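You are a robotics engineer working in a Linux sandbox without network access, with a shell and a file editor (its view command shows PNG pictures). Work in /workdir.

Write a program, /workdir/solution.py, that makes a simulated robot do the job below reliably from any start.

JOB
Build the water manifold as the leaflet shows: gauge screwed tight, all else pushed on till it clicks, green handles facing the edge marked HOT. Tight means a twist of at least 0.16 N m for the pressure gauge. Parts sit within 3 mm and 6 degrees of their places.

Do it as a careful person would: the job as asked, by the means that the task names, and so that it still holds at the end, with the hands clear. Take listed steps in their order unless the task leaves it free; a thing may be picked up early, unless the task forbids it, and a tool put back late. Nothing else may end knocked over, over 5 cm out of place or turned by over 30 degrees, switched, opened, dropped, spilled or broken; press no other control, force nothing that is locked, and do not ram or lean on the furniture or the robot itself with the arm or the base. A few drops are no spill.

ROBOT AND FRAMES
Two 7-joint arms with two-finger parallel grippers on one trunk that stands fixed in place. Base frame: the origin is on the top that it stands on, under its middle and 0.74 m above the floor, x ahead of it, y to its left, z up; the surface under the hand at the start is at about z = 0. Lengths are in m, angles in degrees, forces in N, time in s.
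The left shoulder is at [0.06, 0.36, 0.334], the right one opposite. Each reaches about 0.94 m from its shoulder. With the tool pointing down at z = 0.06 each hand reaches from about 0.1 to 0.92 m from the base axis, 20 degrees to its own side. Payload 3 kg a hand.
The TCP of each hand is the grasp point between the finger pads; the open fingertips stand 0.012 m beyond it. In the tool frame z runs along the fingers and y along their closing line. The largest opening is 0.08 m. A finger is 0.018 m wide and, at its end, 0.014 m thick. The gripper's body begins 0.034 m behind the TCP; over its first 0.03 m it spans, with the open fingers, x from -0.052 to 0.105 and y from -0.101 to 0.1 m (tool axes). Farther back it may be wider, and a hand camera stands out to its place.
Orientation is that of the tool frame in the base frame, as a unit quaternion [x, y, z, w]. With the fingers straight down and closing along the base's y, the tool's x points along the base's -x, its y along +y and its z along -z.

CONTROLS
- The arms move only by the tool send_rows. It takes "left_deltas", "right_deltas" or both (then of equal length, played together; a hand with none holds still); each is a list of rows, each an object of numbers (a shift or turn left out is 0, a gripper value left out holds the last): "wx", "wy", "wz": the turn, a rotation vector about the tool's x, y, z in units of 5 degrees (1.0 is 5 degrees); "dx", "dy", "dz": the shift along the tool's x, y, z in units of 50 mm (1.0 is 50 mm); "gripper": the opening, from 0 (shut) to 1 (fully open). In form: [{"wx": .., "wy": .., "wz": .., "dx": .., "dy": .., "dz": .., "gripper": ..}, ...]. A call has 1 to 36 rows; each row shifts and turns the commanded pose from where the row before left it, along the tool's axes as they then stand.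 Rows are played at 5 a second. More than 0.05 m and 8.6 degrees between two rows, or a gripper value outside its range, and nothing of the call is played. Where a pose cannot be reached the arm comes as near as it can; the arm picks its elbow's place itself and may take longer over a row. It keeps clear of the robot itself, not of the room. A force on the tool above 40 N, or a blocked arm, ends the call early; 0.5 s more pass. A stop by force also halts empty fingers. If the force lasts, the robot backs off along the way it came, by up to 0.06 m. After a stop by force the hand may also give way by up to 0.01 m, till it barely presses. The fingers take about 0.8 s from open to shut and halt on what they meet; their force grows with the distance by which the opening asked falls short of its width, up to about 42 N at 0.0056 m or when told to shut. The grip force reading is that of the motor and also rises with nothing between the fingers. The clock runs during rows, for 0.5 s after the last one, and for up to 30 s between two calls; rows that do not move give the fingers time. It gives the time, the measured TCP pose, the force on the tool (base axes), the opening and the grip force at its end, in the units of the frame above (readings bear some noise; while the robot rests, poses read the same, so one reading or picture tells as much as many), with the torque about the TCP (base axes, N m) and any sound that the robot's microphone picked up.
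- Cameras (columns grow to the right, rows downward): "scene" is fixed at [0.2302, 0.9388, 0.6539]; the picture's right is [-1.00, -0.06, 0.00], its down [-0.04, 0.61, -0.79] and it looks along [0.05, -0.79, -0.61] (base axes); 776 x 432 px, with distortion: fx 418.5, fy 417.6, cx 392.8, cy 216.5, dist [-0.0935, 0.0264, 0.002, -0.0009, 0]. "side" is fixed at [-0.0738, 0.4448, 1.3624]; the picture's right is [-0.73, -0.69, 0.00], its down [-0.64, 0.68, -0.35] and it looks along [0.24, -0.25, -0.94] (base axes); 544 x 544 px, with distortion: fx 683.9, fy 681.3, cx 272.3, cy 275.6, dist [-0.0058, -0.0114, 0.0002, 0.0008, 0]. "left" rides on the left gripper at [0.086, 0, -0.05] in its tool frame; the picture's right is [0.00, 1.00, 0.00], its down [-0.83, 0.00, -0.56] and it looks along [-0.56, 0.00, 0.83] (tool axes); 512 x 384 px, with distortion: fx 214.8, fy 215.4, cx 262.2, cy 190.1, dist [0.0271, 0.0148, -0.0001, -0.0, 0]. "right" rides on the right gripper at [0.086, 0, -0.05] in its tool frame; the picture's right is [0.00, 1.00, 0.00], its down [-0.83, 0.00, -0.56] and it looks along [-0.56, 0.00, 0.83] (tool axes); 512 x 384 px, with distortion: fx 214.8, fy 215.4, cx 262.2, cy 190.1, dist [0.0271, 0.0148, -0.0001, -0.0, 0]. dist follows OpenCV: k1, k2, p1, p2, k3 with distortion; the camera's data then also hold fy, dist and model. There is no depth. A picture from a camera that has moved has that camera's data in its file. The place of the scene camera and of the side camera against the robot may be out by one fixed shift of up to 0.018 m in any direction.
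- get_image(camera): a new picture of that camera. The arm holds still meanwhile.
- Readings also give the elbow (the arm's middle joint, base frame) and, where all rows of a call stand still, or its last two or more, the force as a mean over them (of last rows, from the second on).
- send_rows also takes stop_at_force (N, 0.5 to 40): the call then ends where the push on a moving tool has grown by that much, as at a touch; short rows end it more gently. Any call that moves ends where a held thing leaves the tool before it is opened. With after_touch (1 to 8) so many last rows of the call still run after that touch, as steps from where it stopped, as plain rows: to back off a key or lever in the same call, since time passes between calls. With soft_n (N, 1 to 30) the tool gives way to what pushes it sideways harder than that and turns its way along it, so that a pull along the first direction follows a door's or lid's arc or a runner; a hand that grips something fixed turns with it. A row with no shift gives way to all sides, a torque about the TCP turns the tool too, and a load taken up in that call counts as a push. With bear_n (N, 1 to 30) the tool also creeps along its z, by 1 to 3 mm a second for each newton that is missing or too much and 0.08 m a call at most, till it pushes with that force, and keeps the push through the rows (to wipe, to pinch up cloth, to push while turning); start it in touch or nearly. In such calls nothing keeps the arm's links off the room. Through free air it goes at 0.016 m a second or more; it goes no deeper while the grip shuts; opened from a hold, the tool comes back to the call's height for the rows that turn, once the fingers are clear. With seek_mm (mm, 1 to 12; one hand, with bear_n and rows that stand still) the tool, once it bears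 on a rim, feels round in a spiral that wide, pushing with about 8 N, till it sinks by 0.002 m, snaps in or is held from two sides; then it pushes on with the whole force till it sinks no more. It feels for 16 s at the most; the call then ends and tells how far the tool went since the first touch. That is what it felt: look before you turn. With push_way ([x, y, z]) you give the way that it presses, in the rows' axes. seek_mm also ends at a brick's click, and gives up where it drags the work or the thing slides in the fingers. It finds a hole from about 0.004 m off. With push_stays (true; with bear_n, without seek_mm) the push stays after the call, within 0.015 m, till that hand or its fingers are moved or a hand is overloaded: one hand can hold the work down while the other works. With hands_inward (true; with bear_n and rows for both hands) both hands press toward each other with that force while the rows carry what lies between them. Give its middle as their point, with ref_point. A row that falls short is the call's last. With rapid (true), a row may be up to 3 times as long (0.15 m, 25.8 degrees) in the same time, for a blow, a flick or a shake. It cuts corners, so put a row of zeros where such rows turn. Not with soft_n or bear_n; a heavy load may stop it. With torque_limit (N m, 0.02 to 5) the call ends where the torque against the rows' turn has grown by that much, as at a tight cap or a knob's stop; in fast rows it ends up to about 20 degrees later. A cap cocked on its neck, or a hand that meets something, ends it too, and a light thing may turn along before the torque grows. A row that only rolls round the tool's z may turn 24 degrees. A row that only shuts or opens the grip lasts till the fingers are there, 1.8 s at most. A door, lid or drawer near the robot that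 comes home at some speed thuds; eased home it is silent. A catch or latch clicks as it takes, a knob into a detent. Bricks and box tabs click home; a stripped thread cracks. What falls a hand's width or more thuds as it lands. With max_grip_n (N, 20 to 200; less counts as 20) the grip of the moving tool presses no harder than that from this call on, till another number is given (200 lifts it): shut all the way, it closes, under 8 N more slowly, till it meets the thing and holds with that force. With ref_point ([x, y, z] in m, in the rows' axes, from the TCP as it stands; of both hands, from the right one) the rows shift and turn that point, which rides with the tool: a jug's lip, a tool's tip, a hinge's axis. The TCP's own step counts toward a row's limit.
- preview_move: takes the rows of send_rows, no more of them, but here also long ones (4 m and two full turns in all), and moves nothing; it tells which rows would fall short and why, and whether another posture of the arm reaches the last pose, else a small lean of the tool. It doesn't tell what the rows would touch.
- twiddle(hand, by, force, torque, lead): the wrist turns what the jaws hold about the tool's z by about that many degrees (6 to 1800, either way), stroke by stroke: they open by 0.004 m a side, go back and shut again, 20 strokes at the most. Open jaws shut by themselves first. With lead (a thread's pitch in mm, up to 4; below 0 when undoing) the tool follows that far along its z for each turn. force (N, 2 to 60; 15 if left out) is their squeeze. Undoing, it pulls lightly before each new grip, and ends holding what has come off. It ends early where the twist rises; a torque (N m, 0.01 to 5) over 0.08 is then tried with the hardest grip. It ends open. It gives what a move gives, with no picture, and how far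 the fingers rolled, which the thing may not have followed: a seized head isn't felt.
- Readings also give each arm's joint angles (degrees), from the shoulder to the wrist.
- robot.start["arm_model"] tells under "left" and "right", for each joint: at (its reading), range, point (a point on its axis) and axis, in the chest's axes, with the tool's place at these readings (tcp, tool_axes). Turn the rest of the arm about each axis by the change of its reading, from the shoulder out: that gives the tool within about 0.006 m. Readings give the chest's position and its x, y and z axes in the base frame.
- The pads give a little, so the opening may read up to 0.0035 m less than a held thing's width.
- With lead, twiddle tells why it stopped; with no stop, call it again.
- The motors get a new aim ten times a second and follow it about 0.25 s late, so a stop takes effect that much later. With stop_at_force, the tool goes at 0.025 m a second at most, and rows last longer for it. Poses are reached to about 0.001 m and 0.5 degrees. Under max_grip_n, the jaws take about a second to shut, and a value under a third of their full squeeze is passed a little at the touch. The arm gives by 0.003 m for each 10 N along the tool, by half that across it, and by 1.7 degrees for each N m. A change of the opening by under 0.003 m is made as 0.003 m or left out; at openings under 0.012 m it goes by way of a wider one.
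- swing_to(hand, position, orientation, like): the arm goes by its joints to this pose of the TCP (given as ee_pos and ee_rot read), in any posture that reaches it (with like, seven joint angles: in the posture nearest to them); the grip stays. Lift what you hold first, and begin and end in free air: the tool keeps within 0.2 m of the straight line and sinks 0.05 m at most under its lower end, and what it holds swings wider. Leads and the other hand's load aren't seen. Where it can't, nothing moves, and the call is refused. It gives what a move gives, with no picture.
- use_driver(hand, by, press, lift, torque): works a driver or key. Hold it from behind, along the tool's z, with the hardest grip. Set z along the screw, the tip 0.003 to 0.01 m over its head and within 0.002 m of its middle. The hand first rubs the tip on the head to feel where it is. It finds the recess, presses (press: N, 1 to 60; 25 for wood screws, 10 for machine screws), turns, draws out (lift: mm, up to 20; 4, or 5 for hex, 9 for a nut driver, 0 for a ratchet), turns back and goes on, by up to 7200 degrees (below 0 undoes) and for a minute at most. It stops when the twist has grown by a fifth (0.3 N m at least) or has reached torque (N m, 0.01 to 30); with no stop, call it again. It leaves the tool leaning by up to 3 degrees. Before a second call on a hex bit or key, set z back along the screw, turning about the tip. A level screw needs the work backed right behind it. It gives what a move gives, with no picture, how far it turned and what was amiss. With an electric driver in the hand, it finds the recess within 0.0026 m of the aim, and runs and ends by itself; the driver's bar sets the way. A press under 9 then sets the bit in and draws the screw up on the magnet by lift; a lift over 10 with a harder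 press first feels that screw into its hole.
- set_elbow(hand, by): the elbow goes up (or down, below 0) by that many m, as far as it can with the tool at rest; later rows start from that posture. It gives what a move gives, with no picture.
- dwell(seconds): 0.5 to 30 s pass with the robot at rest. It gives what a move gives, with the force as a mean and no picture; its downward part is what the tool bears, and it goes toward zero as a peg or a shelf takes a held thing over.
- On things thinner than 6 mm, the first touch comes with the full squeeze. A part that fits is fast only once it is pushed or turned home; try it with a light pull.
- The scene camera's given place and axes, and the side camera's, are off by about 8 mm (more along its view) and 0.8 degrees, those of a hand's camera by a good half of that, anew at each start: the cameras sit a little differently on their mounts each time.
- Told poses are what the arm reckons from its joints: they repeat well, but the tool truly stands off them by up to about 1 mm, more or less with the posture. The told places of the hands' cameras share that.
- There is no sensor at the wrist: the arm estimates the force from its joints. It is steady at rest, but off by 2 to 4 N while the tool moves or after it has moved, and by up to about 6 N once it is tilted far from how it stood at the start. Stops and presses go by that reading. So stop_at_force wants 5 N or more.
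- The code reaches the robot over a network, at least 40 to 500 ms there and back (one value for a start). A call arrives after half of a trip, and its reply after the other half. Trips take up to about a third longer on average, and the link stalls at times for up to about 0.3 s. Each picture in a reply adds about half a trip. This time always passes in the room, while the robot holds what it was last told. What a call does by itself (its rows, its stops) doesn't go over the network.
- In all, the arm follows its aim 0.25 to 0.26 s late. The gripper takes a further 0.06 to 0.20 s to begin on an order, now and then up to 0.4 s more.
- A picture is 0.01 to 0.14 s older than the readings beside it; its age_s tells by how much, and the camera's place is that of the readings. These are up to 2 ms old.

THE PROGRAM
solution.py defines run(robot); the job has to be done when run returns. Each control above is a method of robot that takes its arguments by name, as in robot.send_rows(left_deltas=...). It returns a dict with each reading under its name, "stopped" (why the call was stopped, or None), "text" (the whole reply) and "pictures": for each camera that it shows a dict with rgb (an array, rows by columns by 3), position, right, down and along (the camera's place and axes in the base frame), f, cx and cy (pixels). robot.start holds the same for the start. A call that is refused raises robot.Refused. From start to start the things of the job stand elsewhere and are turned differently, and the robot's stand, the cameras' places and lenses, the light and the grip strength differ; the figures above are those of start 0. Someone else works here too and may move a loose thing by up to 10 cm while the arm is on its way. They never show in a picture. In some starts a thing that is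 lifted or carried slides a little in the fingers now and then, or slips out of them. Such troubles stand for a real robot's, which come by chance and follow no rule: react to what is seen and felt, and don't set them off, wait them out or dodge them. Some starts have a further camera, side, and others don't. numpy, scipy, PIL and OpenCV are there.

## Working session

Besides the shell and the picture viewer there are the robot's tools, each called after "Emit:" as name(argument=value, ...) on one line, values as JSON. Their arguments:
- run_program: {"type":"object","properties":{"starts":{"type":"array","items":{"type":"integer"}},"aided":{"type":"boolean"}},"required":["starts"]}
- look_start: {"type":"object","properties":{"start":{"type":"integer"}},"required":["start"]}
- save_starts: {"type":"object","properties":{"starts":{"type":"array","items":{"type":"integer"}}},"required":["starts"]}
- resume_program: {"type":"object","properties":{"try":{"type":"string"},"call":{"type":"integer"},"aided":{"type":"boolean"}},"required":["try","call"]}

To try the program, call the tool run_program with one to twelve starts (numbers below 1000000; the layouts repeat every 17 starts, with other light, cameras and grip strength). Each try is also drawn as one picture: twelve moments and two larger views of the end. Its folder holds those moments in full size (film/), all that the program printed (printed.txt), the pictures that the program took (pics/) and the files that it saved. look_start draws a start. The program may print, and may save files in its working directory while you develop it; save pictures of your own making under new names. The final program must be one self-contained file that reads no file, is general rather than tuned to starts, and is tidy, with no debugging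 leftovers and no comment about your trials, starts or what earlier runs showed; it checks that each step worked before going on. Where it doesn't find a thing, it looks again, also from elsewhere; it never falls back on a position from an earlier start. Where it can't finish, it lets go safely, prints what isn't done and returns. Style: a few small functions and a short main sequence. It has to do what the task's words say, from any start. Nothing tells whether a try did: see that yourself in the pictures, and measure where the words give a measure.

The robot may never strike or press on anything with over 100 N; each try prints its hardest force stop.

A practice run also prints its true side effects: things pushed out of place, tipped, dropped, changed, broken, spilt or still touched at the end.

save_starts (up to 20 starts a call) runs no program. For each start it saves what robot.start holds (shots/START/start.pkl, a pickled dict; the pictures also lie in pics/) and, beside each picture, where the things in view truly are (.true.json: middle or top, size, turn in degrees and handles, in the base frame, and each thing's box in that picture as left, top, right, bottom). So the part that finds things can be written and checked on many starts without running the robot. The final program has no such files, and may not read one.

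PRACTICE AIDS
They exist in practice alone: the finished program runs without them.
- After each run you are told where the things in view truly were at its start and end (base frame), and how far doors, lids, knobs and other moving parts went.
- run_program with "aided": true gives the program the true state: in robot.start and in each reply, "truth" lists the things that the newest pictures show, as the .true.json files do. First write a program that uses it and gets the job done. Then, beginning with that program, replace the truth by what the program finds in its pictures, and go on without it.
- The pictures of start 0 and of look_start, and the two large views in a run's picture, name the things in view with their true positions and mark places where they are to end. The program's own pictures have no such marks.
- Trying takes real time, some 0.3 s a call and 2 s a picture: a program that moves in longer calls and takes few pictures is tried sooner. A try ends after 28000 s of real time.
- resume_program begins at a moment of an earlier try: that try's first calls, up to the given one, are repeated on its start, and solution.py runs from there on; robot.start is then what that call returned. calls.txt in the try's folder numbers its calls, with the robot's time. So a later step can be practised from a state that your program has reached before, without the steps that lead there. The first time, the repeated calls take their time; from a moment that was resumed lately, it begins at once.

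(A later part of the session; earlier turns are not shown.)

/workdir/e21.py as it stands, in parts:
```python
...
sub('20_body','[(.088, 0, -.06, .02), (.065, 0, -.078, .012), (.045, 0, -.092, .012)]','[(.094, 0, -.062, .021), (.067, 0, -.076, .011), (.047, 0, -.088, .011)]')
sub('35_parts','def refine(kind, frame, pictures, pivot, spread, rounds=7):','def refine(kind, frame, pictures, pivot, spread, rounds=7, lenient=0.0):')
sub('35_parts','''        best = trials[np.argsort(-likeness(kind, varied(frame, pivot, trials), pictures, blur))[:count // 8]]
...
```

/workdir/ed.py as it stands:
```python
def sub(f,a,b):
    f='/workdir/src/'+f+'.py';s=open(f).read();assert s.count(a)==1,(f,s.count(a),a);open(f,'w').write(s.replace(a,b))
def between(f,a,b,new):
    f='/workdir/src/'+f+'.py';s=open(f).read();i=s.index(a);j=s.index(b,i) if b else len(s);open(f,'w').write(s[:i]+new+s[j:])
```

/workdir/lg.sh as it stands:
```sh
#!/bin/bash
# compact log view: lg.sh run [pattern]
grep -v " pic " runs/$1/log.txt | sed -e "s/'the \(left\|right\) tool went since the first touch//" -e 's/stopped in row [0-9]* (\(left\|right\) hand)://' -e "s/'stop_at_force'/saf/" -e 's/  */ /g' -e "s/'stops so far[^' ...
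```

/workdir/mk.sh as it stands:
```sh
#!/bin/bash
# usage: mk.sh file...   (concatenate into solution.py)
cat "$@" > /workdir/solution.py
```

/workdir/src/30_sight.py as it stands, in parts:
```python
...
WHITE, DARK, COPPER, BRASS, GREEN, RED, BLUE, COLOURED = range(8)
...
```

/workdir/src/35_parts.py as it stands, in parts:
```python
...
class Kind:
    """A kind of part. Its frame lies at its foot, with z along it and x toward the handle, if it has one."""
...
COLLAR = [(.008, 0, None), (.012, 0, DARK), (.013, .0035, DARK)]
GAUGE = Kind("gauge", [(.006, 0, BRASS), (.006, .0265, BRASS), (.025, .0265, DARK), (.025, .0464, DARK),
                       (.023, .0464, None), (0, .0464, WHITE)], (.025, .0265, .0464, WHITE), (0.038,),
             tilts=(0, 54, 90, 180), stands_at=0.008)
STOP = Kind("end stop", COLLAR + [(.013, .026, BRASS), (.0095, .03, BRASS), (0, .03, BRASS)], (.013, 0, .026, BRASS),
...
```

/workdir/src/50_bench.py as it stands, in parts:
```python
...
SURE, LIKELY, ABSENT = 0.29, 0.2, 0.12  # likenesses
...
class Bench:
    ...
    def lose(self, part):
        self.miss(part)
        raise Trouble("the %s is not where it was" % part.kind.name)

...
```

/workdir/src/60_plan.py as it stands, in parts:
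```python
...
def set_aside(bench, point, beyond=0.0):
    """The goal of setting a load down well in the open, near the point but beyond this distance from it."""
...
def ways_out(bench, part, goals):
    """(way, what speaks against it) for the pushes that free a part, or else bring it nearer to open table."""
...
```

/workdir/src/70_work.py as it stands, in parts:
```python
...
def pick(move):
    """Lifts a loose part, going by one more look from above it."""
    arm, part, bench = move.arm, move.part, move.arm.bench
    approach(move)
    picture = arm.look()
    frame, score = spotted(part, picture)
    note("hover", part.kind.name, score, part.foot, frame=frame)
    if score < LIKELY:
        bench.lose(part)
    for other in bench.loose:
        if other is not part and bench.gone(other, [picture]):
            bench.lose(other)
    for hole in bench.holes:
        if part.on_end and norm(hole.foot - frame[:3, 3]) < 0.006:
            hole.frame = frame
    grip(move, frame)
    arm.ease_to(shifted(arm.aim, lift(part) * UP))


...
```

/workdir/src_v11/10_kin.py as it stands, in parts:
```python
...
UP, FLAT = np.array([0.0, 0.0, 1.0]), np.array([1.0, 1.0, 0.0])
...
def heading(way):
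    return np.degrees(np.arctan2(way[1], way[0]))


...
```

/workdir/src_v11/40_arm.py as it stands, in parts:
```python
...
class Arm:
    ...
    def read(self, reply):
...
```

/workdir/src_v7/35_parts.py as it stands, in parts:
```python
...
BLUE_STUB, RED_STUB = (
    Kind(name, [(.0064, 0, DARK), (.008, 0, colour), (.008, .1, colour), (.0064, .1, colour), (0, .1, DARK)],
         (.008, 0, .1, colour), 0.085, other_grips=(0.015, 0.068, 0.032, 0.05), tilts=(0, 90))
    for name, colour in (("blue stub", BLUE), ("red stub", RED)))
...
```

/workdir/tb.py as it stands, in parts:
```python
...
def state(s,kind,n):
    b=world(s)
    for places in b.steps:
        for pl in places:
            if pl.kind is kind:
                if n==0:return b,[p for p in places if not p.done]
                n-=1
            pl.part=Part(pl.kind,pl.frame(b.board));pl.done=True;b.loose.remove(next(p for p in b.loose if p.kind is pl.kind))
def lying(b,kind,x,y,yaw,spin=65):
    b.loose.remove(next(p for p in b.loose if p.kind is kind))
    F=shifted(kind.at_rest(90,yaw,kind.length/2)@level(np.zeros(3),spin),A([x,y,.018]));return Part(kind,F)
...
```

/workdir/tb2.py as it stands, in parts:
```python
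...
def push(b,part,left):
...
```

```bash
cd /workdir && python - <<'E'
from ed import *
sub('35_parts','''GAUGE = Kind("gauge", [(.006, 0, BRASS), (.006, .0265, BRASS), (.025, .0265, DARK), (.025, .0464, DARK),
                       (.023, .0464, None), (0, .0464, WHITE)], (.025, .0265, .0464, WHITE), (0.038,),
             tilts=(0, 54, 90, 180), stands_at=0.008)''','''GAUGE = Kind("gauge", [(.006, 0, BRASS), (.006, .011, BRASS), (.0083, .011, BRASS), (.0083, .0235, BRASS),
                       (.0083, .0265, None), (.025, .0265, None), (.025, .0464, DARK), (.023, .0464, None),
                       (0, .0464, WHITE)], (.025, .0265, .0464, WHITE), (0.038,),
             tilts=(0, 54, 90, 180), stands_at=0.008)''')
sub('70_work','''    if score < LIKELY:
        bench.lose(part)''','''    if score < (ABSENT if part.kind is GAUGE and part.tilt > 25 else LIKELY):  # a fallen gauge is grey on grey
        bench.lose(part)''')
E
cat tb.py tb2.py hook1.py; ./lg.sh 051_start4 . 170 | grep -vE "^## (OFF|frames|shift|TREE)" | tail -30
```

```text
from tplan import *
def state(s,kind,n):
    b=world(s)
    for places in b.steps:
        for pl in places:
            if pl.kind is kind:
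                if n==0:return b,[p for p in places if not p.done]
                n-=1
            pl.part=Part(pl.kind,pl.frame(b.board));pl.done=True;b.loose.remove(next(p for p in b.loose if p.kind is pl.kind))
def lying(b,kind,x,y,yaw,spin=65):
    b.loose.remove(next(p for p in b.loose if p.kind is kind))
    F=shifted(kind.at_rest(90,yaw,kind.length/2)@level(np.zeros(3),spin),A([x,y,.018]));return Part(kind,F)
def attempt(b,part,left):
    b.loose.append(part);seats=[partial(seat,place=p) for p in left];t=time.time()
    m=plan(b,[part],seats);how='seat'
    if not m:m=plan_aside(b,[part],part.middle*FLAT);how='aside'
    if not m:return f'NONE {time.time()-t:.0f}s'
    ld=part.in_hand(m.grasp.tool);room=room_gap(carried(hand_balls(open_round(ld)),m.grasp.track),b.solids()[1:]).min()
    return f'{how} {m.arm.hand[0]} {att(m.grasp.tool)} ax{ld.frame[:3,2].round(1)} room{room*1e3:.1f} {time.time()-t:.0f}s'
if __name__=='__main__':
    rng=np.random.default_rng(int(sys.argv[1]));kind=globals()[sys.argv[2]]
    for _ in range(int(sys.argv[3])):
        while True:
            n=rng.integers(sum(p.kind is kind for ps in leaflet_steps() for p in ps));b,left=state(int(rng.integers(17)),kind,n)
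            x=rng.choice([rng.uniform(-.025,.025),rng.uniform(-.025,.025),rng.choice([-1,1])*rng.uniform(.07,.1)]);y=rng.uniform(-.19,.19)
            yaw=rng.choice([rng.uniform(0,360),rng.choice([90,270])+rng.normal()*5])
            part=lying(b,kind,.315+x,.19+y,yaw,rng.choice([110,-110]))
            if room_gap(part.balls()[None],b.things())[0]>-.0025:break
        print(kind.name,n,f'x{x*1e3:.0f} y{y*1e3:.0f} yaw{yaw:.0f}',attempt(b,part,left),flush=True)
from tb import *
def push(b,part,left):
    o=[];seats=[set_aside(b,part.middle*FLAT)];sticks=[x for x in b.loose if x is not part and x.kind.length>=.1]
    m=plan(b,sticks,[partial(shove,part=part,ways=(ways:=ways_out(b,part,seats)))])
    if not m:return 'NOSTICK %d ways'%len(ways)
    ld=held(m);b.forget(m.part);o.append(f'{m.arm.hand[0]} {ld.kind.name}{att(m.grasp.tool)}');j=m.grasp.joints
    for _ in range(14):
        st=shove(m.arm,ld,part,ways,j)
        if not st:o.append('STUCK');break
        w=unit(st.track[-1][:3,3]-st.tool[:3,3]);f=b.floor(part.middle);part.frame=shifted(part.frame,w*STRIDE);j=st.joints;a=st.tool[:3,:3]@ld.frame[:3,2]
        if f and not b.floor(part.middle):
            part.frame=shifted(part.frame,-f*UP);o.append('fell')
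            while b.fixtures[0].gap(part.balls())<.002:part.frame=shifted(part.frame,w*.002)
        o.append(f'>{heading(w):.0f}t{angle_between(a,UP):.0f}c{st.cost:.0f}')
        if plan(b,[part],seats):o.append('FREE');break
        ways=ways_out(b,part,seats)
    b.loose.append(m.part)
    return ' '.join(o)+f' {((part.middle[:2]-[.315,.19])*1e3).round()} '+('' if 'FREE' in o else 'aslant ok' if plan_aside(b,[part],part.middle*FLAT) else 'NO GRASP')
rng=np.random.default_rng(int(sys.argv[1]));kind=globals()[sys.argv[2]]
for _ in range(int(sys.argv[3])):
    while True:
        n=rng.integers(sum(p.kind is kind for ps in leaflet_steps() for p in ps));b,left=state(int(rng.integers(17)),kind,n)
        x=rng.choice([rng.uniform(-.025,.025),rng.uniform(-.025,.025),rng.choice([-1,1])*rng.uniform(.07,.1)]);y=rng.uniform(-.19,.19)
        yaw=rng.choice([rng.uniform(0,360),rng.choice([90,270])+rng.normal()*5])
        part=lying(b,kind,.315+x,.19+y,yaw,rng.choice([110,-110]))
        if room_gap(part.balls()[None],b.things())[0]>-.0025:break
    b.loose.append(part);t=time.time()
    print(kind.name,n,f'x{x*1e3:.0f} y{y*1e3:.0f} yaw{yaw:.0f}',push(b,part,left),f'{time.time()-t:.0f}s',flush=True)


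# ---- practice hook: let one part fall on the board
_fit, _advance, HOOK = fit, advance, {}
def fit(arm, places):
    if not HOOK:
        seed = int(1e3 * np.abs(arm.robot.start["pictures"]["scene"]["position"]).sum() + 1e3 * np.abs(arm.robot.start["right_ee_pos"]).sum()); rng = np.random.default_rng(seed + SALT)
        kind = CHOICES[rng.integers(len(CHOICES))]
        HOOK.update(rng=rng, kind=kind, n=rng.integers(sum(p.kind is kind for p in arm.bench.places)))
    if arm.load.kind is HOOK["kind"]:
        HOOK["n"] -= 1
        if HOOK["n"] == -1:
            rng = HOOK["rng"]
            def over(arm, load, near=None):
                tools = [arm.board @ level(spot, spin) @ pose(np.zeros(3), turn([0, 1, 0], tilt)) @ inverse(load.frame) for spin in range(0, 360, 15)]
                return best_station(arm, [descent(t, .01) for t in tools], np.zeros(len(tools)), np.vstack([hand_balls(.07), load.balls()]), arm.bench.solids(), near)
            tilt = 15
            ys = {GAUGE: (-.19, -.1), ARRESTOR: (-.18, .12)}.get(arm.load.kind, (-.08, .18))
            for z in np.arange(.125, .26, .005):
                spot = np.array([rng.uniform(-.08, .08), rng.uniform(*ys), z])
                if over(arm, arm.load): break
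            station = bring(arm, over); arm.line(station.tool)
            part, arm.load = Part(arm.load.kind, arm.tool @ arm.load.frame), None
            arm.set_opening(arm.opening + .02); arm.bench.slipped(part); print("HOOK", part.kind.name, spot); note("HOOK", part.kind.name, spot)
            raise Trouble("dropped on purpose")
    _fit(arm, places)
def advance(bench, step):
    if HOOK and HOOK["n"] < 0 and step[0].kind is not HOOK["kind"] and not any(p.kind is HOOK["kind"] for p in bench.places if not p.done): return True
    return _advance(bench, step)
SALT, CHOICES = 1, [GAUGE, ARRESTOR, ARRESTOR, BLUE_STUB, RED_STUB, STOP, VALVE]
## TROUBLE the red stub is not where it was 
## rough red stub 0.364 [0.225 0.18 0.027] 87.845
## found red stub 0.455 mid [224.7 182.4 27.7] axis [ 0.19 0.98 -0.07] x [-0.01 -0.07 -1. ]
## found red stub 0.455 mid [224.8 182.4 27.8] axis [-0.19 -0.98 0.07] x [-0.01 -0.07 -1. ]
## found red stub 0.452 mid [224.6 182. 28.9] axis [ 0.19 0.98 -0.07] x [-0.01 -0.07 -1. ]
## found red stub 0.451 mid [224.5 181.5 29.4] axis [-0.19 -0.98 0.07] x [-0.02 -0.07 -1. ]
## odd [('ipe stub', [0.225, 0.18, 0.026], 169.0, 90)]
## TROUBLE the red stub is not where it was 
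## rough red stub 0.448 [0.225 0.182 0.029] 94.016
## found red stub 0.449 mid [225. 182.1 27.1] axis [-0.19 -0.98 0.09] x [-0.02 -0.09 -1. ]
## found red stub 0.447 mid [225. 182.3 26.8] axis [ 0.19 0.98 -0.08] x [-0.01 -0.08 -1. ]
## found red stub 0.446 mid [224.7 181.5 29.2] axis [-0.19 -0.98 0.08] x [-0.02 -0.08 -1. ]
## found red stub 0.446 mid [224.7 181.7 28.6] axis [ 0.19 0.98 -0.07] x [-0.01 -0.07 -1. ]
## odd [('ipe stub', [0.225, 0.18, 0.026], 169.0, 90)]
## TROUBLE the red stub is not where it was 
## rough red stub 0.368 [0.225 0.181 0.025] 94.969
## found red stub 0.451 mid [224.9 181. 23.4] axis [-0.19 -0.98 -0.08] x [ 0.01 0.08 -1. ]
## found red stub 0.446 mid [225.3 182.5 26.5] axis [ 0.2 0.98 -0.08] x [-0.02 -0.08 -1. ]
## found red stub 0.444 mid [225. 181.5 28.3] axis [ 0.2 0.98 -0.08] x [-0.01 -0.08 -1. ]
## found red stub 0.443 mid [224.9 181.1 29.1] axis [-0.19 -0.98 0.08] x [-0.02 -0.08 -1. ]
## odd [('ipe stub', [0.225, 0.18, 0.026], 169.0, 90)]
## TROUBLE the red stub is not where it was 
## rough red stub 0.365 [0.225 0.18 0.027] 97.465
## found red stub 0.447 mid [225. 181.7 23.2] axis [-0.18 -0.98 -0.09] x [ 0.02 0.09 -1. ]
## found red stub 0.447 mid [224.7 181.7 28.8] axis [ 0.19 0.98 -0.06] x [-0.01 -0.06 -1. ]
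## found red stub 0.446 mid [224.7 181.6 29.2] axis [-0.19 -0.98 0.06] x [-0.01 -0.06 -1. ]
## found red stub 0.446 mid [225.2 182.6 26.6] axis [ 0.19 0.98 -0.06] x [-0.01 -0.06 -1. ]
## odd [('ipe stub', [0.225, 0.18, 0.026], 169.0, 90)]
## TROUBLE the red stub is not where it was 
cpu 535
```

```bash
cd /workdir && grep -E "HOOK|## fit" runs/051_start4/log.txt | tail -5; cat > t31.py <<'E'
from tb import *
src=open('tb2.py').read().split('rng=')[0].replace('from tb import *','');exec(src)
for n in (0,1):
    b,left=state(4,RED_STUB,n);part=lying(b,RED_STUB,.225,.18,79);b.loose.append(part)
    seats=[set_aside(b,part.middle*FLAT)];ways=ways_out(b,part,seats);print(n,[(round(heading(w)),round(c,1)) for w,c in ways])
    t=time.time();print(push(b,part,left),time.time()-t)
E
python t31.py; cat tplan.py | head -40; cat src/20_body.py | sed -n 1,111p
```

```text
## fit left blue stub on cold port 3
## fit left blue stub on cold port 4
## HOOK red stub [-0.073  0.089  0.125]
## fit left red stub on hot port 2
## fit left red stub on hot port 4
0 [(120, np.float64(6.9)), (135, np.float64(6.2)), (150, np.float64(5.4)), (165, np.float64(4.6)), (180, np.float64(4.0)), (-165, np.float64(4.0)), (-150, np.float64(4.0)), (-135, np.float64(4.0)), (-120, np.float64(4.4)), (-105, np.float64(5.0)), (-90, np.float64(5.8)), (-75, np.float64(6.6))]
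l red stub(20, 30) >-75t0c12 STUCK [-82. -39.] NO GRASP 32.540228605270386
1 [(120, np.float64(6.9)), (135, np.float64(6.2)), (150, np.float64(5.4)), (165, np.float64(4.6)), (180, np.float64(4.0)), (-165, np.float64(4.0)), (-150, np.float64(4.0)), (-135, np.float64(4.0)), (-120, np.float64(4.4)), (-105, np.float64(5.0)), (-90, np.float64(5.8)), (-75, np.float64(6.6))]
l red stub(20, 30) >-75t0c12 STUCK [-82. -39.] NO GRASP 27.816518783569336
from dev import *
import fake,sys
def note(*a,**k):pass
import dev;dev.note=note
def world(s):
    r=fake.Fake(s,globals());b=Bench(r);b.unseen=[]
    for a in b.arms.values():a.board=level(A([.315,.19,0]));a.read(r.put(a.hand,PARKED[a.hand]))
    R=turn(UP,0)@turn([0,1,0],30);L=pickle.load(open('leaf.pkl','rb'))
    b.fixtures=board_solids(b.board)+[Box(*L[s]) if s in L else Box(A([.5,.2,0])+R@[.06,0,.155],R,(.064,.17,.155))]
    for t in r.start['truth']:
        k=next(k for k in KINDS if all(w in t['name'] for w in k.name.split()));R=turn(UP,t['yaw']-90)
        b.loose.append(Part(k,pose(A(t['centre'])*[1,1,0]-.0055*R[:,0]*(k is VALVE),R)))
    b.loose.append(Part(GAUGE,level(A([.37,-.195,.008]))))
    if b.missing(STOP):b.loose.append(Part(STOP,level(A([.42,.45,0]))))
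    b.holes=[Part(p.kind,p.frame) for p in b.loose if p.kind not in(VALVE,STOP)]
    b.racks=[Box(p.foot*[1,1,0],np.eye(3),(.028,.028,.02)) for p in b.holes]
    return b
def att(T):
    R=T[:3,:3];return round(np.degrees(np.arctan2(-R[0,1],R[1,1]))),round(np.degrees(np.arcsin(R[2,0])))
def held(m):return Part(m.part.kind,inverse(m.grasp.tool)@m.part.frame)
def sim(b,steps,o):
    for places in steps:
      for _ in range(12):
        left=[p for p in places if not p.done]
        if not left:break
        parts=[p for p in b.loose if p.kind is places[0].kind];seats=[partial(seat,place=p) for p in left];m=plan(b,parts,seats)
        if m:
            ld=held(m);b.forget(m.part);ss=[(seat(m.arm,ld,p,m.grasp.joints),k,p) for k,p in enumerate(left)];st,_,pl=min((s for s in ss if s[0]),key=lambda s:s[0].cost+s[1])
            o.append(f'{m.arm.hand[0]}{pl.bar[0]}{pl.number}{att(m.grasp.tool)}>{att(st.tool)}'.replace(' ','')+(f'[{m.grasp.cost:.1f},{st.cost:.1f}]' if max(m.grasp.cost,st.cost)>2.5 else ''))
            pl.part=Part(pl.kind,pl.frame(b.board));pl.done=True;m.arm.joints=st.joints;m.arm.other.joints=PARKED[m.arm.other.hand];continue
        m=plan_aside(b,parts,parts[0].foot)
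        if m:
            ld=held(m);b.forget(m.part);st=m.goal(m.arm,ld,near=m.grasp.joints);p=Part(ld.kind,st.tool@ld.frame)
            if 80<p.tilt<120:
                F=ld.kind.at_rest(90,heading(p.frame[:3,2]),ld.kind.length/2)@level(np.zeros(3),65);p=Part(ld.kind,shifted(F,p.middle*FLAT))
            b.loose.append(p);o.append(f'REST{m.arm.hand[0]}{att(m.grasp.tool)}>{att(st.tool)}@{(p.foot[:2]*1e3).round()}t{p.tilt:.0f}'.replace(' ',''));continue
        part=parts[0];sticks=[x for x in b.loose if x is not part and x.kind.length>=.1]
        m=plan(b,sticks,[partial(shove,part=part,ways=(ways:=ways_out(b,part,seats)))])
        if not m:o.append(f'FAIL {(part.foot*1e3).round()}');b.forget(part);left[0].done=True;continue
        ld=held(m);b.forget(m.part);o.append(f'STICK {m.arm.hand[0]} {ld.kind.name}{att(m.grasp.tool)} {(part.foot[:2]*1e3).round()}');j=m.grasp.joints
# ---------------------------------------------------------------- clearance

# The robot as balls (x, y, z, radius): its foot, and per link in that link's frame.
FOOT_BALLS = np.array([(0, 0, 0, .072), (0, 0, .035, .068), (0, 0, .07, .064), (0, 0, .1, .06), (0, 0, .13, .057),
                       (-.07, .03, .02, .07), (-.07, -.03, .02, .07)])
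LINK_BALLS = np.array([
    (0, 0, 0, -.17, .057), (0, 0, -.015, -.12, .06), (0, 0, -.045, -.07, .06), (0, 0, -.072, 0, .058),
    (0, 0, -.03, 0, .06), (1, 0, 0, .03, .06), (1, 0, 0, .072, .058), (1, 0, -.07, .045, .06),
    (1, 0, -.12, .015, .06), (1, 0, -.17, 0, .057), (2, 0, 0, -.1, .057), (2, .02, .015, -.06, .06),
    (2, .05, .035, -.03, .058), (2, .0825, .055, 0, .057), (3, 0, 0, 0, .057), (3, 0, 0, .055, .057),
    (3, -.04, .035, .035, .058), (3, -.065, .06, .015, .058), (3, -.0825, .095, 0, .057), (4, 0, 0, -.23, .057),
    (4, 0, .035, -.18, .05), (4, 0, .06, -.13, .045), (4, 0, .07, -.09, .045), (4, 0, .075, -.045, .047),
    (4, 0, .08, 0, .05), (4, 0, .035, 0, .052), (5, 0, 0, .02, .05), (5, .045, .005, .005, .048),
    (5, .088, -.01, 0, .046), (5, .088, .038, 0, .046)])
PALM_BALLS = np.array(
    [(x, y, -.044, .01) for x in (-.01, .01) for y in np.linspace(-.092, .092, 17)]
    + [(0, y, z, radius - (radius - .025) * abs(y) / .078) for y in np.linspace(-.078, .078, 9)
       for z, radius in ((-.066, .026), (-.084, .03), (-.1, .033))]
    + [(-.042, y, z, .01) for y in (-.01, .01) for z in (-.044, -.058, -.072)]
    + [(.094, 0, -.062, .021), (.067, 0, -.076, .011), (.047, 0, -.088, .011)]
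    + [(x * (.034 - abs(y) / 9), y, -.114, .011) for x in (-1, 1) for y in np.linspace(-.054, .054, 7)]
    + [(0, 0, -.132, .045), (0, 0, -.165, .045), (0, .06, -.122, .03), (0, -.06, -.122, .03)])
FINGER_BALLS = np.array([(-.003, .007, .005, .007), (.003, .007, .005, .007), (0, .009, -.006, .009),
                         (0, .013, -.017, .011), (0, .017, -.028, .011)])


def hand_balls(opening):
    finger = FINGER_BALLS + [0, opening / 2, 0, 0]
    return np.vstack([PALM_BALLS, finger, finger * [1, -1, 1, 1]])


def carried(balls, frames):
    """Balls (m, 4) moved by frames (n, 4, 4) or (n, m, 4, 4)."""
    frames = frames if frames.ndim == 4 else frames[:, None]
    centres = np.einsum("...ij,...j->...i", frames[..., :3, :3], balls[:, :3]) + frames[..., :3, 3]
    return np.concatenate([centres, np.broadcast_to(balls[:, 3:], centres.shape[:2] + (1,))], -1)


def arm_balls(hand, joints, tool_balls):
    """The right arm's balls in each posture; the left arm is its mirror image."""
    frames = link_frames("right", joints)
    links = carried(LINK_BALLS[:, 1:], frames[:, LINK_BALLS[:, 0].astype(int)]) * [1, MIRROR[hand], 1, 1]
    return np.concatenate([links, carried(tool_balls, link_frames(hand, joints)[:, 7])], 1)


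def ball_gap(a, b):
    """Smallest gap between the balls a (n, m, 4) and b (k, 4) or (n, k, 4), for each n."""
    b = np.broadcast_to(b, (len(a),) + b.shape[-2:])
    p, q = a[..., :3], b[..., :3]
    square = dot(p, p) + dot(q, q).swapaxes(1, 2) - 2 * p @ q.swapaxes(1, 2)
    return (np.sqrt(np.maximum(square, 0)) - a[..., 3:] - b[:, None, :, 3]).min((1, 2))


def solid_gap(outside, radii):
    """Smallest gap from balls to a solid, given how far their centres lie outside it along each of its axes."""
    outside = np.ascontiguousarray(np.moveaxis(outside, -1, 0))
    return (norm(np.maximum(outside, 0), axis=0) + np.minimum(outside.max(0), 0) - radii).min(-1)


@dataclass(eq=False)
class Box:
    centre: np.ndarray
    axes: np.ndarray
    half: tuple

    def gap(self, balls):
        return solid_gap(np.abs((balls[..., :3] - self.centre) @ self.axes) - self.half, balls[..., 3])

    def corners(self):
        return self.centre + (np.array(list(itertools.product((-1, 1), repeat=3))) * self.half) @ self.axes.T


@dataclass(eq=False)
class Rod:
    foot: np.ndarray
    axis: np.ndarray
    radius: float
    length: float

    def gap(self, balls):
        offset = balls[..., :3] - self.foot
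        along = offset @ self.axis
        out = np.sqrt(np.maximum((offset ** 2).sum(-1) - along ** 2, 0)) - self.radius
        return solid_gap(np.stack([out, np.abs(along - self.length / 2) - self.length / 2], -1), balls[..., 3])

    def corners(self):
        out = self.radius * unit(np.cross(self.axis, np.roll(self.axis, 1) * [1, -1, 1]))
        return np.array([self.foot + end * self.axis + turn(self.axis, spin) @ out
                         for end in (0, self.length) for spin in range(0, 360, 45)])


TABLE = Box(-UP, np.eye(3), (3, 3, 1))
TRUNK = [Box(np.array([0.0, 0.0, 0.055]), np.eye(3), (0.074, 0.026, 0.055)),
         Rod(np.array([-0.005, 0.0, 0.0]), UP, 0.05, 0.08),
         Rod(np.array([0.007, 0.0, 0.11]), unit(np.array([-0.233, 0.0, 1.0])), 0.03, 1.0)]
PEDESTALS = [Rod(FOOT[hand], UP, 0.07, 0.13) for hand in HANDS]
WORKSPACE_SIDES = [Box(np.array([0.0, y, 0.0]), np.eye(3), (3, 1, 3)) for y in (-1.62, 1.9)]
FEET = np.vstack([FOOT_BALLS + np.r_[FOOT[hand], 0] for hand in HANDS])
FOOT_ROOM, ARM_ROOM, SELF_ROOM = 0.043, 0.055, 0.025  # what the robot keeps free round itself


def room_gap(balls, solids):
    return np.min([solid.gap(balls) for solid in solids], 0)


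def room_over(points, solids, heights=(0.01,)):
    """How far the solids are from each of the points, at these heights above it."""
    spots = points[..., None, :] + np.outer(heights, UP)
    return room_gap(np.concatenate([spots, np.zeros_like(spots[..., :1])], -1), solids)
```

```bash
cd /workdir && sed 's/^SALT, CHOICES = .*/SALT, CHOICES = 2, [GAUGE]/' hook1.py > hook2.py && ./mk.sh src/[0-9]*.py hook2.py && python -m pyflakes solution.py 2>/dev/null | head; python -c "import ast;ast.parse(open('solution.py').read())"
```

```text
(no output)
```

Emit:
run_program(starts=[7,2,9,11,14,16], aided=true)

```text
start 7: the program ran to its end; ended at 1406 s after 480 calls; force stops 0; side effects: none; picture: runs/052_start7/film.png
truly, at the start (base frame, m): copper hammer arrestor middle [0.235, -0.195, 0.053], turned -98.0 degrees; green-handled valve middle [0.096, 0.025, 0.03], turned -71.0 degrees; red pipe stub middle [0.23, 0.58, 0.05], turned -90.0 degrees; brass end stop middle [0.201, 0.446, 0.015], turned -130.0 degrees; green-handled valve middle [0.109, -0.105, 0.03], turned -117.0 degrees; red pipe stub middle [0.285, 0.53, 0.05], turned -90.0 degrees; green-handled valve middle [0.193, -0.052, 0.03], turned -121.0 degrees; red pipe stub middle [0.34, 0.58, 0.05], turned -90.0 degrees; brass end stop middle [0.26, 0.455, 0.015], turned -63.0 degrees; copper hammer arrestor middle [0.3, -0.195, 0.053], turned -98.0 degrees; green-handled valve middle [0.291, -0.058, 0.03], turned -77.0 degrees; blue pipe stub middle [0.23, 0.53, 0.05], turned -90.0 degrees; green-handled valve middle [0.392, -0.058, 0.03], turned -89.0 degrees; blue pipe stub middle [0.285, 0.58, 0.05], turned -90.0 degrees; green-handled valve middle [0.282, -0.12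, 0.03], turned -68.0 degrees; blue pipe stub middle [0.34, 0.53, 0.05], turned -90.0 degrees
truly, at the end (base frame, m): copper hammer arrestor middle [0.235, -0.195, 0.053], turned -98.0 degrees; green-handled valve middle [0.096, 0.025, 0.03], turned -71.0 degrees; red pipe stub middle [0.23, 0.58, 0.05], turned -90.0 degrees; brass end stop middle [0.201, 0.446, 0.015], turned -130.0 degrees; green-handled valve middle [0.109, -0.105, 0.03], turned -117.0 degrees; red pipe stub middle [0.285, 0.53, 0.05], turned -90.0 degrees; green-handled valve middle [0.193, -0.052, 0.03], turned -121.0 degrees; red pipe stub middle [0.34, 0.58, 0.05], turned -90.0 degrees; brass end stop middle [0.26, 0.455, 0.015], turned -63.0 degrees; copper hammer arrestor middle [0.3, -0.195, 0.053], turned -98.0 degrees; green-handled valve middle [0.291, -0.058, 0.03], turned -77.0 degrees; blue pipe stub middle [0.23, 0.53, 0.05], turned -90.0 degrees; green-handled valve middle [0.392, -0.069, 0.03], turned -67.0 degrees; blue pipe stub middle [0.285, 0.58, 0.05], turned -90.0 degrees; green-handled valve middle [0.282, -0.12, 0.03], turned -68.0 degrees; blue pipe stub middle [0.34, 0.53, 0.05], turned -90.0 degrees
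HOOK gauge [-0.032 -0.186  0.125]
Setback: dropped on purpose
Setback: the gauge slipped out of the left hand
Setback: the gauge is not where it was
Setback: the gauge is not where it was
Setback: the gauge is not where it was
Setback: the gauge is not where it was
Setback: the gauge is not where it was
Setback: the gauge is not where it was
Not done: gauge on cold port 6, end stop on cold port 5, end stop on hot port 3, end stop on hot port 6, valve on cold port 2, valve on cold port 3, valve on cold port 4, valve on hot port 2, valve on hot port 4, valve on hot port 5, arrestor on cold port 1, arrestor on hot port 1, blue stub on cold port 2, blue stub on cold port 3, blue stub on cold port 4, red stub on hot port 2, red stub on hot port 4, red stub on hot port 5

start 2: the program ran to its end; ended at 4729 s after 1497 calls; force stops 0; side effects: none; picture: runs/052_start2/film.png
truly, at the start (base frame, m): copper hammer arrestor middle [0.235, -0.195, 0.053], turned -98.0 degrees; green-handled valve middle [0.088, 0.075, 0.03], turned -95.0 degrees; red pipe stub middle [0.23, 0.58, 0.05], turned -90.0 degrees; brass end stop middle [0.23, 0.439, 0.015], turned -130.0 degrees; green-handled valve middle [0.161, -0.044, 0.03], turned -71.0 degrees; red pipe stub middle [0.285, 0.53, 0.05], turned -90.0 degrees; green-handled valve middle [0.292, -0.049, 0.03], turned -71.0 degrees; red pipe stub middle [0.34, 0.58, 0.05], turned -90.0 degrees; brass end stop middle [0.31, 0.465, 0.015], turned -97.0 degrees; copper hammer arrestor middle [0.3, -0.195, 0.053], turned -98.0 degrees; green-handled valve middle [0.298, -0.12, 0.03], turned -89.0 degrees; blue pipe stub middle [0.23, 0.53, 0.05], turned -90.0 degrees; green-handled valve middle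 [0.385, -0.059, 0.03], turned -91.0 degrees; blue pipe stub middle [0.285, 0.58, 0.05], turned -90.0 degrees; green-handled valve middle [0.383, -0.114, 0.03], turned -99.0 degrees; blue pipe stub middle [0.34, 0.53, 0.05], turned -90.0 degrees
truly, at the end (base frame, m): copper hammer arrestor middle [0.235, -0.195, 0.053], turned -98.0 degrees; green-handled valve middle [0.088, 0.075, 0.03], turned -95.0 degrees; red pipe stub middle [0.23, 0.58, 0.05], turned -90.0 degrees; brass end stop middle [0.23, 0.439, 0.015], turned -130.0 degrees; green-handled valve middle [0.161, -0.044, 0.03], turned -71.0 degrees; red pipe stub middle [0.285, 0.53, 0.05], turned -90.0 degrees; green-handled valve middle [0.292, -0.049, 0.03], turned -71.0 degrees; red pipe stub middle [0.34, 0.58, 0.05], turned -90.0 degrees; brass end stop middle [0.31, 0.465, 0.015], turned -97.0 degrees; copper hammer arrestor middle [0.3, -0.195, 0.053], turned -98.0 degrees; green-handled valve middle [0.298, -0.12, 0.03], turned -89.0 degrees; blue pipe stub middle [0.23, 0.53, 0.05], turned -90.0 degrees; green-handled valve middle [0.385, -0.059, 0.03], turned -91.0 degrees; blue pipe stub middle [0.285, 0.58, 0.05], turned -90.0 degrees; green-handled valve middle [0.383, -0.114, 0.03], turned -99.0 degrees; blue pipe stub middle [0.34, 0.53, 0.05], turned -90.0 degrees
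HOOK gauge [-0.024 -0.163  0.125]
Setback: dropped on purpose
Setback: one gauge is nowhere to be seen
Setback: the gauge is not where it was
Setback: one gauge is nowhere to be seen
Setback: one gauge is nowhere to be seen
Setback: the gauge is not where it was
Not done: end stop on cold port 5, end stop on hot port 3, end stop on hot port 6, valve on cold port 2, valve on cold port 3, valve on cold port 4, valve on hot port 2, valve on hot port 4, valve on hot port 5, arrestor on cold port 1, arrestor on hot port 1, blue stub on cold port 2, blue stub on cold port 3, blue stub on cold port 4, red stub on hot port 2, red stub on hot port 4, red stub on hot port 5

start 9: the program ran to its end; ended at 4093 s after 1332 calls; force stops 0; side effects: none; picture: runs/052_start9/film.png
truly, at the start (base frame, m): copper hammer arrestor middle [0.235, -0.195, 0.053], turned -98.0 degrees; green-handled valve middle [0.148, 0.034, 0.03], turned -92.0 degrees; red pipe stub middle [0.23, 0.58, 0.05], turned -90.0 degrees; brass end stop middle [0.222, 0.437, 0.015], turned -99.0 degrees; green-handled valve middle [0.203, -0.053, 0.03], turned -116.0 degrees; red pipe stub middle [0.285, 0.53, 0.05], turned -90.0 degrees; green-handled valve middle [0.289, -0.066, 0.03], turned -79.0 degrees; red pipe stub middle [0.34, 0.58, 0.05], turned -90.0 degrees; brass end stop middle [0.298, 0.436, 0.015], turned -75.0 degrees; copper hammer arrestor middle [0.3, -0.195, 0.053], turned -98.0 degrees; green-handled valve middle [0.276, -0.126, 0.03], turned -100.0 degrees; blue pipe stub middle [0.23, 0.53, 0.05], turned -90.0 degrees; green-handled valve middle [0.464, -0.021, 0.03], turned -125.0 degrees; blue pipe stub middle [0.285, 0.58, 0.05], turned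 -90.0 degrees; green-handled valve middle [0.442, -0.109, 0.03], turned -114.0 degrees; blue pipe stub middle [0.34, 0.53, 0.05], turned -90.0 degrees
truly, at the end (base frame, m): copper hammer arrestor middle [0.235, -0.195, 0.053], turned -98.0 degrees; green-handled valve middle [0.148, 0.034, 0.03], turned -92.0 degrees; red pipe stub middle [0.23, 0.58, 0.05], turned -90.0 degrees; brass end stop middle [0.222, 0.437, 0.015], turned -99.0 degrees; green-handled valve middle [0.203, -0.053, 0.03], turned -116.0 degrees; red pipe stub middle [0.285, 0.53, 0.05], turned -90.0 degrees; green-handled valve middle [0.289, -0.066, 0.03], turned -79.0 degrees; red pipe stub middle [0.34, 0.58, 0.05], turned -90.0 degrees; brass end stop middle [0.298, 0.436, 0.015], turned -75.0 degrees; copper hammer arrestor middle [0.3, -0.195, 0.053], turned -98.0 degrees; green-handled valve middle [0.276, -0.126, 0.03], turned -100.0 degrees; blue pipe stub middle [0.23, 0.53, 0.05], turned -90.0 degrees; green-handled valve middle [0.464, -0.021, 0.03], turned -125.0 degrees; blue pipe stub middle [0.285, 0.58, 0.05], turned -90.0 degrees; green-handled valve middle [0.442, -0.109, 0.03], turned -114.0 degrees; blue pipe stub middle [0.34, 0.53, 0.05], turned -90.0 degrees
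HOOK gauge [ 0.06  -0.149  0.125]
Setback: dropped on purpose
Setback: one gauge is nowhere to be seen
Setback: one gauge is nowhere to be seen
Setback: the gauge is not where it was
Setback: the gauge is not where it was
Setback: one gauge is nowhere to be seen
Not done: end stop on cold port 5, end stop on hot port 3, end stop on hot port 6, valve on cold port 2, valve on cold port 3, valve on cold port 4, valve on hot port 2, valve on hot port 4, valve on hot port 5, arrestor on cold port 1, arrestor on hot port 1, blue stub on cold port 2, blue stub on cold port 3, blue stub on cold port 4, red stub on hot port 2, red stub on hot port 4, red stub on hot port 5

start 11: the program ran to its end; ended at 6555 s after 2099 calls; force stops 0; side effects: manifold cold gauge5 on the floor; picture: runs/052_start11/film.png
truly, at the start (base frame, m): copper hammer arrestor middle [0.235, -0.195, 0.053], turned -98.0 degrees; green-handled valve middle [0.092, 0.02, 0.03], turned -95.0 degrees; red pipe stub middle [0.23, 0.58, 0.05], turned -90.0 degrees; brass end stop middle [0.193, 0.449, 0.015], turned -86.0 degrees; green-handled valve middle [0.187, -0.053, 0.03], turned -96.0 degrees; red pipe stub middle [0.285, 0.53, 0.05], turned -90.0 degrees; green-handled valve middle [0.286, -0.044, 0.03], turned -88.0 degrees; red pipe stub middle [0.34, 0.58, 0.05], turned -90.0 degrees; brass end stop middle [0.422, 0.427, 0.015], turned -97.0 degrees; copper hammer arrestor middle [0.3, -0.195, 0.053], turned -98.0 degrees; green-handled valve middle [0.242, -0.108, 0.03], turned -116.0 degrees; blue pipe stub middle [0.23, 0.53, 0.05], turned -90.0 degrees; green-handled valve middle [0.411, -0.066, 0.03], turned -56.0 degrees; blue pipe stub middle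 [0.285, 0.58, 0.05], turned -90.0 degrees; green-handled valve middle [0.316, -0.115, 0.03], turned -73.0 degrees; blue pipe stub middle [0.34, 0.53, 0.05], turned -90.0 degrees
truly, at the end (base frame, m): copper hammer arrestor middle [0.235, -0.195, 0.053], turned -98.0 degrees; green-handled valve middle [0.092, 0.02, 0.03], turned -95.0 degrees; red pipe stub middle [0.23, 0.58, 0.05], turned -90.0 degrees; brass end stop middle [0.193, 0.449, 0.015], turned -86.0 degrees; green-handled valve middle [0.187, -0.053, 0.03], turned -96.0 degrees; red pipe stub middle [0.285, 0.53, 0.05], turned -90.0 degrees; green-handled valve middle [0.286, -0.044, 0.03], turned -88.0 degrees; red pipe stub middle [0.34, 0.58, 0.05], turned -90.0 degrees; brass end stop middle [0.422, 0.427, 0.015], turned -97.0 degrees; copper hammer arrestor middle [0.3, -0.195, 0.053], turned -98.0 degrees; green-handled valve middle [0.242, -0.108, 0.03], turned -116.0 degrees; blue pipe stub middle [0.23, 0.53, 0.05], turned -90.0 degrees; green-handled valve middle [0.411, -0.066, 0.03], turned -56.0 degrees; blue pipe stub middle [0.285, 0.58, 0.05], turned -90.0 degrees; green-handled valve middle [0.316, -0.115, 0.03], turned -73.0 degrees; blue pipe stub middle [0.34, 0.53, 0.05], turned -90.0 degrees
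HOOK gauge [-0.07  -0.138  0.125]
Setback: dropped on purpose
Setback: one gauge is nowhere to be seen
Setback: one gauge is nowhere to be seen
Setback: the gauge is not where it was
Setback: one gauge is nowhere to be seen
Setback: one gauge is nowhere to be seen
Setback: one gauge is nowhere to be seen
Setback: one gauge is nowhere to be seen
Not done: gauge on cold port 6, end stop on cold port 5, end stop on hot port 3, end stop on hot port 6, valve on cold port 2, valve on cold port 3, valve on cold port 4, valve on hot port 2, valve on hot port 4, valve on hot port 5, arrestor on cold port 1, arrestor on hot port 1, blue stub on cold port 2, blue stub on cold port 3, blue stub on cold port 4, red stub on hot port 2, red stub on hot port 4, red stub on hot port 5

start 14: the program ran to its end; ended at 450 s after 142 calls; force stops 0; side effects: none; picture: runs/052_start14/film.png
truly, at the start (base frame, m): copper hammer arrestor middle [0.235, -0.195, 0.053], turned -98.0 degrees; green-handled valve middle [0.126, -0.035, 0.03], turned -72.0 degrees; red pipe stub middle [0.23, 0.58, 0.05], turned -90.0 degrees; brass end stop middle [0.145, 0.455, 0.015], turned -58.0 degrees; green-handled valve middle [0.191, -0.073, 0.03], turned -99.0 degrees; red pipe stub middle [0.285, 0.53, 0.05], turned -90.0 degrees; green-handled valve middle [0.291, -0.062, 0.03], turned -83.0 degrees; red pipe stub middle [0.34, 0.58, 0.05], turned -90.0 degrees; brass end stop middle [0.265, 0.451, 0.015], turned -77.0 degrees; copper hammer arrestor middle [0.3, -0.195, 0.053], turned -98.0 degrees; green-handled valve middle [0.282, -0.125, 0.03], turned -105.0 degrees; blue pipe stub middle [0.23, 0.53, 0.05], turned -90.0 degrees; green-handled valve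 middle [0.429, -0.086, 0.03], turned -122.0 degrees; blue pipe stub middle [0.285, 0.58, 0.05], turned -90.0 degrees; green-handled valve middle [0.45, -0.028, 0.03], turned -63.0 degrees; blue pipe stub middle [0.34, 0.53, 0.05], turned -90.0 degrees
truly, at the end (base frame, m): copper hammer arrestor middle [0.235, -0.195, 0.053], turned -98.0 degrees; green-handled valve middle [0.126, -0.035, 0.03], turned -72.0 degrees; red pipe stub middle [0.23, 0.58, 0.05], turned -90.0 degrees; green-handled valve middle [0.191, -0.073, 0.03], turned -99.0 degrees; red pipe stub middle [0.285, 0.53, 0.05], turned -90.0 degrees; green-handled valve middle [0.291, -0.062, 0.03], turned -83.0 degrees; red pipe stub middle [0.34, 0.58, 0.05], turned -90.0 degrees; brass end stop middle [0.265, 0.451, 0.015], turned -77.0 degrees; copper hammer arrestor middle [0.3, -0.195, 0.053], turned -98.0 degrees; green-handled valve middle [0.282, -0.125, 0.03], turned -105.0 degrees; blue pipe stub middle [0.23, 0.53, 0.05], turned -90.0 degrees; green-handled valve middle [0.429, -0.086, 0.03], turned -122.0 degrees; blue pipe stub middle [0.285, 0.58, 0.05], turned -90.0 degrees; green-handled valve middle [0.45, -0.028, 0.03], turned -63.0 degrees; blue pipe stub middle [0.34, 0.53, 0.05], turned -90.0 degrees; brass end stop middle [0.476, 0.451, 0.015], turned -83.0 degrees
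HOOK gauge [-0.034 -0.12   0.125]
Setback: dropped on purpose
Not done: end stop on cold port 5, end stop on hot port 3, end stop on hot port 6, valve on cold port 2, valve on cold port 3, valve on cold port 4, valve on hot port 2, valve on hot port 4, valve on hot port 5, arrestor on cold port 1, arrestor on hot port 1, blue stub on cold port 2, blue stub on cold port 3, blue stub on cold port 4, red stub on hot port 2, red stub on hot port 4, red stub on hot port 5

start 16: the program ran to its end; ended at 946 s after 337 calls; force stops 0; side effects: none; picture: runs/052_start16/film.png
truly, at the start (base frame, m): copper hammer arrestor middle [0.235, -0.195, 0.053], turned -98.0 degrees; green-handled valve middle [0.166, -0.006, 0.03], turned -98.0 degrees; red pipe stub middle [0.23, 0.58, 0.05], turned -90.0 degrees; brass end stop middle [0.169, 0.353, 0.015], turned -99.0 degrees; green-handled valve middle [0.149, -0.087, 0.03], turned -96.0 degrees; red pipe stub middle [0.285, 0.53, 0.05], turned -90.0 degrees; green-handled valve middle [0.218, -0.074, 0.03], turned -109.0 degrees; red pipe stub middle [0.34, 0.58, 0.05], turned -90.0 degrees; brass end stop middle [0.275, 0.45, 0.015], turned -48.0 degrees; copper hammer arrestor middle [0.3, -0.195, 0.053], turned -98.0 degrees; green-handled valve middle [0.286, -0.083, 0.03], turned -114.0 degrees; blue pipe stub middle [0.23, 0.53, 0.05], turned -90.0 degrees; green-handled valve middle [0.404, -0.054, 0.03], turned -94.0 degrees; blue pipe stub middle [0.285, 0.58, 0.05], turned -90.0 degrees; green-handled valve middle [0.401, -0.118, 0.03], turned -73.0 degrees; blue pipe stub middle [0.34, 0.53, 0.05], turned -90.0 degrees
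truly, at the end (base frame, m): copper hammer arrestor middle [0.235, -0.195, 0.053], turned -98.0 degrees; green-handled valve middle [0.166, -0.006, 0.03], turned -98.0 degrees; red pipe stub middle [0.23, 0.58, 0.05], turned -90.0 degrees; brass end stop middle [0.169, 0.353, 0.015], turned -99.0 degrees; green-handled valve middle [0.149, -0.087, 0.03], turned -96.0 degrees; red pipe stub middle [0.285, 0.53, 0.05], turned -90.0 degrees; green-handled valve middle [0.218, -0.074, 0.03], turned -109.0 degrees; red pipe stub middle [0.34, 0.58, 0.05], turned -60.0 degrees; brass end stop middle [0.275, 0.45, 0.015], turned -48.0 degrees; copper hammer arrestor middle [0.3, -0.195, 0.053], turned -98.0 degrees; green-handled valve middle [0.286, -0.083, 0.03], turned -114.0 degrees; blue pipe stub middle [0.23, 0.53, 0.05], turned -90.0 degrees; green-handled valve middle [0.404, -0.054, 0.03], turned -94.0 degrees; blue pipe stub middle [0.285, 0.58, 0.05], turned -90.0 degrees; green-handled valve middle [0.401, -0.118, 0.03], turned -73.0 degrees; blue pipe stub middle [0.34, 0.53, 0.05], turned -90.0 degrees
HOOK gauge [ 0.033 -0.106  0.125]
Setback: dropped on purpose
Setback: the hand cannot bring the red stub where it should go
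Setback: the gauge is not where it was
Setback: the gauge slipped out of the left hand
Not done: end stop on cold port 5, end stop on hot port 3, end stop on hot port 6, valve on cold port 2, valve on cold port 3, valve on cold port 4, valve on hot port 2, valve on hot port 4, valve on hot port 5, arrestor on cold port 1, arrestor on hot port 1, blue stub on cold port 2, blue stub on cold port 3, blue stub on cold port 4, red stub on hot port 2, red stub on hot port 4, red stub on hot port 5
```

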